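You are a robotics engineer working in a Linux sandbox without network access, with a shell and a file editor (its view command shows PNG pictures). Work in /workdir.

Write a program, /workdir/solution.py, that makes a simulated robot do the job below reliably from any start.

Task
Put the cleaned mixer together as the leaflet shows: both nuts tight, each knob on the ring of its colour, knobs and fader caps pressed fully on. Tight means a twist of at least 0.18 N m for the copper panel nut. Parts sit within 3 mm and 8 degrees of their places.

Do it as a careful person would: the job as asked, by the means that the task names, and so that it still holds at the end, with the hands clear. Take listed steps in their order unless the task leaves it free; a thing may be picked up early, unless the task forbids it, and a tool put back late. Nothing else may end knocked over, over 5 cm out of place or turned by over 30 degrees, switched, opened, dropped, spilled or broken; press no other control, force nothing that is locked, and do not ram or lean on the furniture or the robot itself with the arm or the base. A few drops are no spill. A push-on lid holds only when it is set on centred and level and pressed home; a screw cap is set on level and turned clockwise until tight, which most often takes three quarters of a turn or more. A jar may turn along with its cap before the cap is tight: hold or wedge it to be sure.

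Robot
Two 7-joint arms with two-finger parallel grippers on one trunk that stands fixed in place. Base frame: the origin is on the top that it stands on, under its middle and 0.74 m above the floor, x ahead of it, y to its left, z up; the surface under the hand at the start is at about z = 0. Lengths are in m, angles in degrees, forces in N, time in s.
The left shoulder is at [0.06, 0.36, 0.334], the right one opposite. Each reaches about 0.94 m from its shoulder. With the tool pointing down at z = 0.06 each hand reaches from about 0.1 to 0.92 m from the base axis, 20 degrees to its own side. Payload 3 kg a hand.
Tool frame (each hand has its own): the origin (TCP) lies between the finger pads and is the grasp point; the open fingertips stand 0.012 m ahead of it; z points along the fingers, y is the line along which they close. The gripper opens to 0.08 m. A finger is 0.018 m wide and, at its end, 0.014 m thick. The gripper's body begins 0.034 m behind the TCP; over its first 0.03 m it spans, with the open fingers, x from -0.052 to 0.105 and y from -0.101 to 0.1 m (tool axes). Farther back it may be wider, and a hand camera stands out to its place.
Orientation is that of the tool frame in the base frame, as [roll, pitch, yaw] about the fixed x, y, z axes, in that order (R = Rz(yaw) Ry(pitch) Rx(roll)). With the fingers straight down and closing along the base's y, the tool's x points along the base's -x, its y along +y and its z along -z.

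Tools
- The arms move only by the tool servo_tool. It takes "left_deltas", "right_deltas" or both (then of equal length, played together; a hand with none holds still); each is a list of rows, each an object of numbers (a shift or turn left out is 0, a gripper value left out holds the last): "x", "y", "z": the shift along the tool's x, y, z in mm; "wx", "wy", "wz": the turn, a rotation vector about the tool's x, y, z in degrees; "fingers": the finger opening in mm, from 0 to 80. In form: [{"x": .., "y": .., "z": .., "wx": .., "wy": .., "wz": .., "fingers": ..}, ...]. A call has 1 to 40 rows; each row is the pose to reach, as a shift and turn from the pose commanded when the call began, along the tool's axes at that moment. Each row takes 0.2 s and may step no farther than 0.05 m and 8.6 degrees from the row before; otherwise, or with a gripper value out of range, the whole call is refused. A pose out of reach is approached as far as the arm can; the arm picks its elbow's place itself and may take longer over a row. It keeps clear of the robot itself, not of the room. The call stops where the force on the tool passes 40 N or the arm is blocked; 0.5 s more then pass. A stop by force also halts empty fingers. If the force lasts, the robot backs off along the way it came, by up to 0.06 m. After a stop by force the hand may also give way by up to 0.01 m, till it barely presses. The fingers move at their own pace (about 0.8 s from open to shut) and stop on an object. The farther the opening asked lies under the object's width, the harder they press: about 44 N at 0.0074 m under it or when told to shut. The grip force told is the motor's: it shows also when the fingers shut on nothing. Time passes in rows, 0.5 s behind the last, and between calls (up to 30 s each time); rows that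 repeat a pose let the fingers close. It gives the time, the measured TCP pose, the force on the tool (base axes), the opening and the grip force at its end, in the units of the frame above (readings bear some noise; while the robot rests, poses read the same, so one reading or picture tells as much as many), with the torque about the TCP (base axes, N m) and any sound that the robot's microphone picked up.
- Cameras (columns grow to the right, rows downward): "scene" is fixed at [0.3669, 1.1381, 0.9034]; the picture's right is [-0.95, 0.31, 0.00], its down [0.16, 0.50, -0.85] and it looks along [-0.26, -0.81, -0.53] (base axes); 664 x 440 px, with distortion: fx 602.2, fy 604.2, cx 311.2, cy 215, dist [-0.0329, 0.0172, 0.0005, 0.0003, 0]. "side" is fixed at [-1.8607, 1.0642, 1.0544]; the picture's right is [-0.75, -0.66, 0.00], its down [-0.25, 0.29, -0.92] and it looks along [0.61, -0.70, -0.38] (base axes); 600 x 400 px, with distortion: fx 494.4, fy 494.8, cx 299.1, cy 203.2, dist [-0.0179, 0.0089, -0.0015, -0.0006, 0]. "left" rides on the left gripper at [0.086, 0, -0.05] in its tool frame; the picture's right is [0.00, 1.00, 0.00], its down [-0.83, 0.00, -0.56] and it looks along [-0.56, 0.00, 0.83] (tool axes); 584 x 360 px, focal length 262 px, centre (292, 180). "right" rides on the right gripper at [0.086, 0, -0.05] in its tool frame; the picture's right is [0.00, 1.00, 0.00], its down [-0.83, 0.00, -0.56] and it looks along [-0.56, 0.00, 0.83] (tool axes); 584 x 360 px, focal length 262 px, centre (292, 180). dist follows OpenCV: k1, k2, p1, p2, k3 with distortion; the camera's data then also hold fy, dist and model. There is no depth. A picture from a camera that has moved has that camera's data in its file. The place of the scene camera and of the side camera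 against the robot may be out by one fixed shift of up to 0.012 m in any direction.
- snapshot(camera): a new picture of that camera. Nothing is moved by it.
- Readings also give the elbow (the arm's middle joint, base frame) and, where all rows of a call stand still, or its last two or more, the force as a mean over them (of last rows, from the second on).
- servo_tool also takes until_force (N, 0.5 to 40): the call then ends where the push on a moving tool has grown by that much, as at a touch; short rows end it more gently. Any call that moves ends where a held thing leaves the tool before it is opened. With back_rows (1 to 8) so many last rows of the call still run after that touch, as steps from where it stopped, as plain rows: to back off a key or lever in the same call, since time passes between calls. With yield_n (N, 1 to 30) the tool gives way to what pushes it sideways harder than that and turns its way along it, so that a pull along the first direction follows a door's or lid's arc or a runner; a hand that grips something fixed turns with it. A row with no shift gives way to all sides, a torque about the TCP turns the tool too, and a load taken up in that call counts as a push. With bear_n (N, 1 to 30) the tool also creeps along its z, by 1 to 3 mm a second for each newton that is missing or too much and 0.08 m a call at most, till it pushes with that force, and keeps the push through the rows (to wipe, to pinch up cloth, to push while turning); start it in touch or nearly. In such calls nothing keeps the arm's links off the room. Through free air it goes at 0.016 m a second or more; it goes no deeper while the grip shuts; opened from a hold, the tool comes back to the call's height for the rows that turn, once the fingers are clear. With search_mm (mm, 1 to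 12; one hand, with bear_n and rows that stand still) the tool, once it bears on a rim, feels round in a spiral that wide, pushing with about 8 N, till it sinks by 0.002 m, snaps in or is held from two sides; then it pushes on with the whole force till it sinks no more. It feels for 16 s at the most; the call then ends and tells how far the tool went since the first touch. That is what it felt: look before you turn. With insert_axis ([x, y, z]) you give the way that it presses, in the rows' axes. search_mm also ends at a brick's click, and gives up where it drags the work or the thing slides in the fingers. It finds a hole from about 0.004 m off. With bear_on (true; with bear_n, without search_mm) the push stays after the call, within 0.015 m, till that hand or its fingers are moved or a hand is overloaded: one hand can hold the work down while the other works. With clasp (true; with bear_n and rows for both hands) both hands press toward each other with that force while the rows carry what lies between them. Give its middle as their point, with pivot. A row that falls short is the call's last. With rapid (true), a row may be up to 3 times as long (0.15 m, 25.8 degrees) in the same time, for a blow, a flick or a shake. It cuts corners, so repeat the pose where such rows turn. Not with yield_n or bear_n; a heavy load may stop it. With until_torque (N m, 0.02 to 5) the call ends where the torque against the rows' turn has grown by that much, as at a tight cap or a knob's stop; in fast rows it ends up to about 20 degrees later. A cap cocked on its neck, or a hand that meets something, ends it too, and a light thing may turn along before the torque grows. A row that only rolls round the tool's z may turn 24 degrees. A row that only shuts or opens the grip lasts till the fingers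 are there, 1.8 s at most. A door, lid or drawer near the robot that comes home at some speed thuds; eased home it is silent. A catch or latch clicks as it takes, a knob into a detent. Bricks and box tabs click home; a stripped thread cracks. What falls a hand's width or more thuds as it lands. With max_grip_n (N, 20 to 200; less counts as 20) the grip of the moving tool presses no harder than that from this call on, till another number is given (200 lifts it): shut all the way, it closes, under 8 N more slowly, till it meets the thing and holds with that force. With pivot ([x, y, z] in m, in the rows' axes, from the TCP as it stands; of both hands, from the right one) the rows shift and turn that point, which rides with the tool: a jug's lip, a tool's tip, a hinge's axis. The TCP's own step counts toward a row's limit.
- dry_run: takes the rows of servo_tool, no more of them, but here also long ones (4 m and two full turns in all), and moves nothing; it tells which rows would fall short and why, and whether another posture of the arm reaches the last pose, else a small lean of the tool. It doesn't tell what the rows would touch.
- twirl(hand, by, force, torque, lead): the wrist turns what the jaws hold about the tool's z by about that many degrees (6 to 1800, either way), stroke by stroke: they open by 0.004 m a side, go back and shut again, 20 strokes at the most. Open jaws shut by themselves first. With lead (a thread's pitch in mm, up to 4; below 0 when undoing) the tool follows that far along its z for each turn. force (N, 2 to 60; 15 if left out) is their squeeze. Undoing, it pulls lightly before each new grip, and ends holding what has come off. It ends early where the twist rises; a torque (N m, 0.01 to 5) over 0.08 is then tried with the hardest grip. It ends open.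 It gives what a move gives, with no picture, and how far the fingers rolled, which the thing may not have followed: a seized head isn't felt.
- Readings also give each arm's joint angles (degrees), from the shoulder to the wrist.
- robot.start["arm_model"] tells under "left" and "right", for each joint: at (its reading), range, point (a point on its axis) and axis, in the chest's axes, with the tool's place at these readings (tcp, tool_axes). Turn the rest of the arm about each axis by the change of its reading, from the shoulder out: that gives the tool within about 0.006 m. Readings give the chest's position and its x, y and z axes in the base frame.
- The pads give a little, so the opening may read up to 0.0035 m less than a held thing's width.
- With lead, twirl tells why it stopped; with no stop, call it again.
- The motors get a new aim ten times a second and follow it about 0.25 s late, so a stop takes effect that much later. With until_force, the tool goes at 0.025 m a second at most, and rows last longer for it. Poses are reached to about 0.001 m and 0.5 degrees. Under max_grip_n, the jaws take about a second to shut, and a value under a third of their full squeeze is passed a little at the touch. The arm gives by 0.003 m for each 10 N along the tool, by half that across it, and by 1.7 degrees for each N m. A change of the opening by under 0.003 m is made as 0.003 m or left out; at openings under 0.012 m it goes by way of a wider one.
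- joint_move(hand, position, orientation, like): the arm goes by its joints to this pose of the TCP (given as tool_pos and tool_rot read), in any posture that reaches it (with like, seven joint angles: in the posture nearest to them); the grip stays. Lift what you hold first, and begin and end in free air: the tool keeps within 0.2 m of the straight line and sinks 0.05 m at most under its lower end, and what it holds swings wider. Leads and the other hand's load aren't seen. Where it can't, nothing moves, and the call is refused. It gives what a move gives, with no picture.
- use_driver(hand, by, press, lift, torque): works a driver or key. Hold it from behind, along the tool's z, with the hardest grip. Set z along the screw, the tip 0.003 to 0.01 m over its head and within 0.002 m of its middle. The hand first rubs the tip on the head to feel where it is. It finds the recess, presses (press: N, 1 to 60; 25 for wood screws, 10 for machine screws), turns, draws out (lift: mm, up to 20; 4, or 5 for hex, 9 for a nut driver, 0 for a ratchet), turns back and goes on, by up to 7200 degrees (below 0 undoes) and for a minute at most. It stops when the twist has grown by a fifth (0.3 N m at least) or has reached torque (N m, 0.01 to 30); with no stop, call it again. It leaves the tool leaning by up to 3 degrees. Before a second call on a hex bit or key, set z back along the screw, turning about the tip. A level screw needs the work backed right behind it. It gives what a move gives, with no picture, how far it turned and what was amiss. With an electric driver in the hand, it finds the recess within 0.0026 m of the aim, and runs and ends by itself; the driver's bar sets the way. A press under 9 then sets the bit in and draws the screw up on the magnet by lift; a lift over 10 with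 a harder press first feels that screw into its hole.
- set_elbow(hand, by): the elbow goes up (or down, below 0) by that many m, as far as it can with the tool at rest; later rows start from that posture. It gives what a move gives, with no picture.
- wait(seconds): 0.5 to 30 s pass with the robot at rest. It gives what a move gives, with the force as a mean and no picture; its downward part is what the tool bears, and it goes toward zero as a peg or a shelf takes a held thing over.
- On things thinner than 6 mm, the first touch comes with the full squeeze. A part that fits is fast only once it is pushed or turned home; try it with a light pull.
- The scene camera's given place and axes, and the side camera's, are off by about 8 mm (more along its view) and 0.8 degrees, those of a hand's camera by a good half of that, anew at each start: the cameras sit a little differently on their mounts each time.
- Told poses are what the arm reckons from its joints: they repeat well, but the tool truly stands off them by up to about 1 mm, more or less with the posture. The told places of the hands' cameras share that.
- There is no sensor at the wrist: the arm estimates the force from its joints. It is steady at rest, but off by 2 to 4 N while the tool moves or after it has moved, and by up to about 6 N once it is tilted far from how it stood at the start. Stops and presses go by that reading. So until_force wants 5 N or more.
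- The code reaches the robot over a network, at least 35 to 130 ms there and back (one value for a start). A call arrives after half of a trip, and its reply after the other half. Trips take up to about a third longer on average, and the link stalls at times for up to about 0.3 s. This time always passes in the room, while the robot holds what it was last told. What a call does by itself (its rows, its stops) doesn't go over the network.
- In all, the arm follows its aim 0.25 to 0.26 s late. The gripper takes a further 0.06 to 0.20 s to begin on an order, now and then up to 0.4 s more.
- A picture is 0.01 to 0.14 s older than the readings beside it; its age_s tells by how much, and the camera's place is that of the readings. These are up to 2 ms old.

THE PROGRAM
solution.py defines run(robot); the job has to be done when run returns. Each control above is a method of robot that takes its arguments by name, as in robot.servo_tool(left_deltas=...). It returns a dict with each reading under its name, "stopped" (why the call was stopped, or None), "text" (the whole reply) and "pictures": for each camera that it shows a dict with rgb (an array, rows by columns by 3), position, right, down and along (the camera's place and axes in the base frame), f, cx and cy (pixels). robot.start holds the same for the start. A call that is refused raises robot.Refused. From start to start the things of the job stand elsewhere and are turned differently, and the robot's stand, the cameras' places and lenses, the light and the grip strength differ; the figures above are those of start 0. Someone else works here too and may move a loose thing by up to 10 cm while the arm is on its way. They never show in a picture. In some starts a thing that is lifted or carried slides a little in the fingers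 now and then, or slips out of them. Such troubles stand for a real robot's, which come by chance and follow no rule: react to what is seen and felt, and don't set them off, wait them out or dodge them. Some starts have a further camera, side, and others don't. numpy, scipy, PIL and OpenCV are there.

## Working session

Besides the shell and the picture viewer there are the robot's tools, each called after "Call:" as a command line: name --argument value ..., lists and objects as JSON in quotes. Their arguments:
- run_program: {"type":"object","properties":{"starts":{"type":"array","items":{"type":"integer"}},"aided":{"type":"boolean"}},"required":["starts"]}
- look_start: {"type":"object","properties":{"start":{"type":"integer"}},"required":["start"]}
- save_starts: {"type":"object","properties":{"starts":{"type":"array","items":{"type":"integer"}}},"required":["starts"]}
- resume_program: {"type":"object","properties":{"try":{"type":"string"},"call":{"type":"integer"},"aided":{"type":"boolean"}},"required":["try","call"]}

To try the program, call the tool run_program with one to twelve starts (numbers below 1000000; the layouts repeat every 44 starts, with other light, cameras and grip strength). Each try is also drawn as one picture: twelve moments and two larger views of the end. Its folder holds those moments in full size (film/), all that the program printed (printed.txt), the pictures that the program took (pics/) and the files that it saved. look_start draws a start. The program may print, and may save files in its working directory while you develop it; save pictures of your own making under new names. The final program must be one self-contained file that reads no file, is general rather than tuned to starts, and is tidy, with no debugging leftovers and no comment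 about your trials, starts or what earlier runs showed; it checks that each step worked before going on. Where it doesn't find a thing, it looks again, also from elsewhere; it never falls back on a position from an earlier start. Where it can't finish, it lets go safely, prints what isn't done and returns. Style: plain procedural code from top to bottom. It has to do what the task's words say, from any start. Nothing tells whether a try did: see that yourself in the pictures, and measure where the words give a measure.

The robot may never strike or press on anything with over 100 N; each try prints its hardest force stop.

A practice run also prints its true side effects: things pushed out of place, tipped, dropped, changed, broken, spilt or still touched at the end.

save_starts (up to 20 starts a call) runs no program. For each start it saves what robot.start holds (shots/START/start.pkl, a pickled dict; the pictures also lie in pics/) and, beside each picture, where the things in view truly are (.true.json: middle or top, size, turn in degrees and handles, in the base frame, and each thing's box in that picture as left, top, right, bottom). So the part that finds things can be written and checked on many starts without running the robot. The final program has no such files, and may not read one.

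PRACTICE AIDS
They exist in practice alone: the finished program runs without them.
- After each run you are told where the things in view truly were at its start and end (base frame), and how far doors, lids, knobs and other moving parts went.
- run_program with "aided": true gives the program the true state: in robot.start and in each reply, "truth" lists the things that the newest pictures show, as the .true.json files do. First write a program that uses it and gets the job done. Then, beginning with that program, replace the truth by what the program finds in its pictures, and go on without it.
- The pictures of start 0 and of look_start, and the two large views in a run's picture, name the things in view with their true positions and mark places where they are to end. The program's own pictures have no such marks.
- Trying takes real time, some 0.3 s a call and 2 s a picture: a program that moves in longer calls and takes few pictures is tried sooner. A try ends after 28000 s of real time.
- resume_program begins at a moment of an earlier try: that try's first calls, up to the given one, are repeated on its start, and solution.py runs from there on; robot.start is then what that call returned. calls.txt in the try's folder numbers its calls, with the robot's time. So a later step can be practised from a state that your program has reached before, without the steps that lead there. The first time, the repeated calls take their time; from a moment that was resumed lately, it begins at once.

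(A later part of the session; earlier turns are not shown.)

View /tmp/slips_081.png

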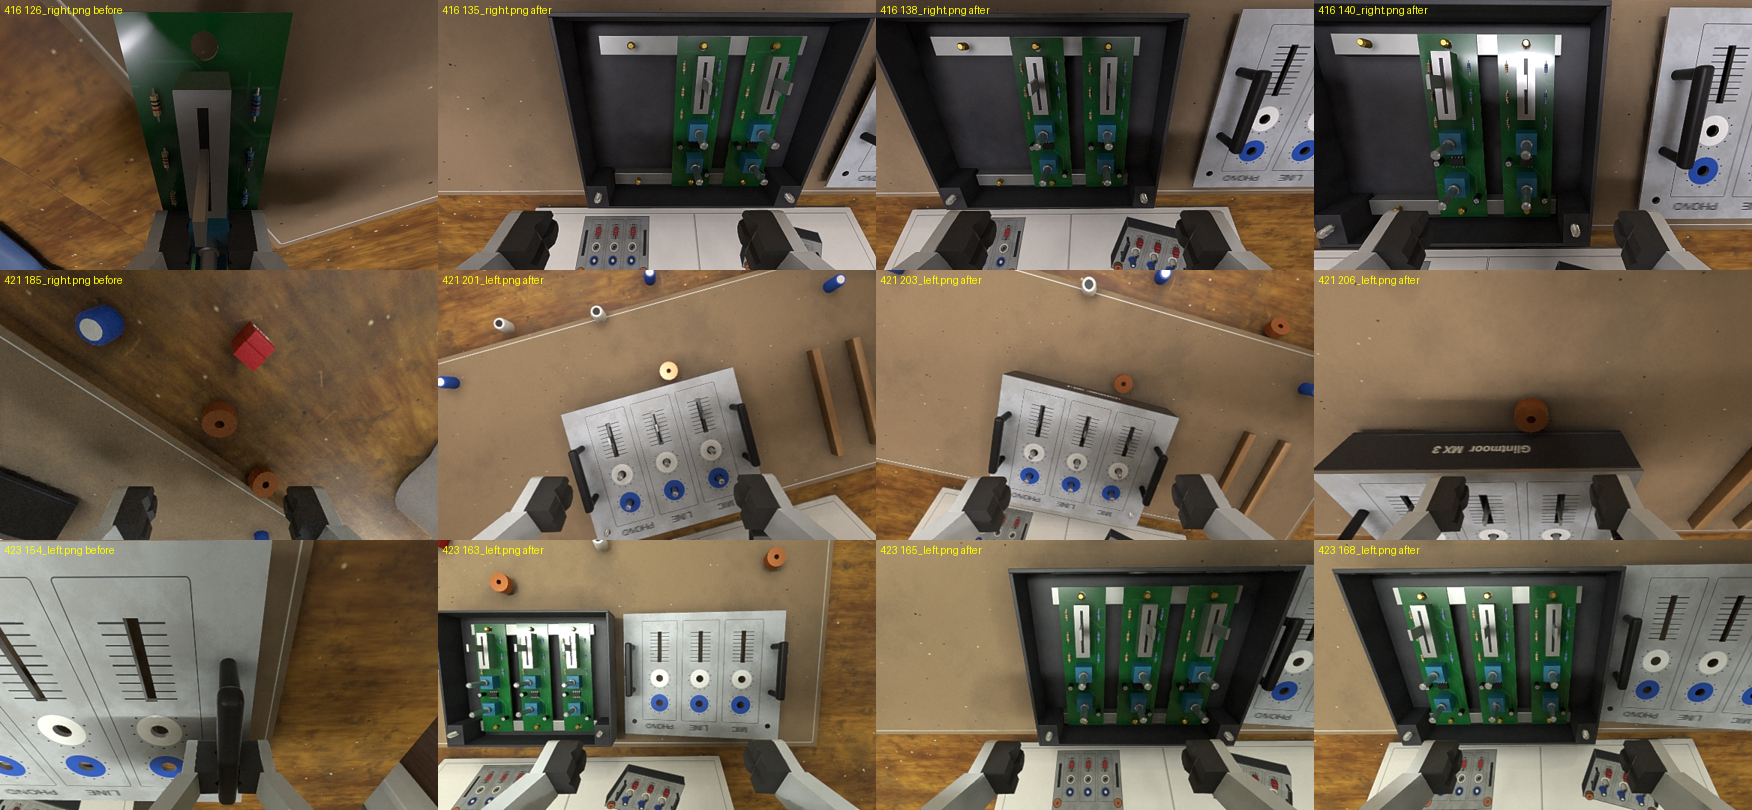

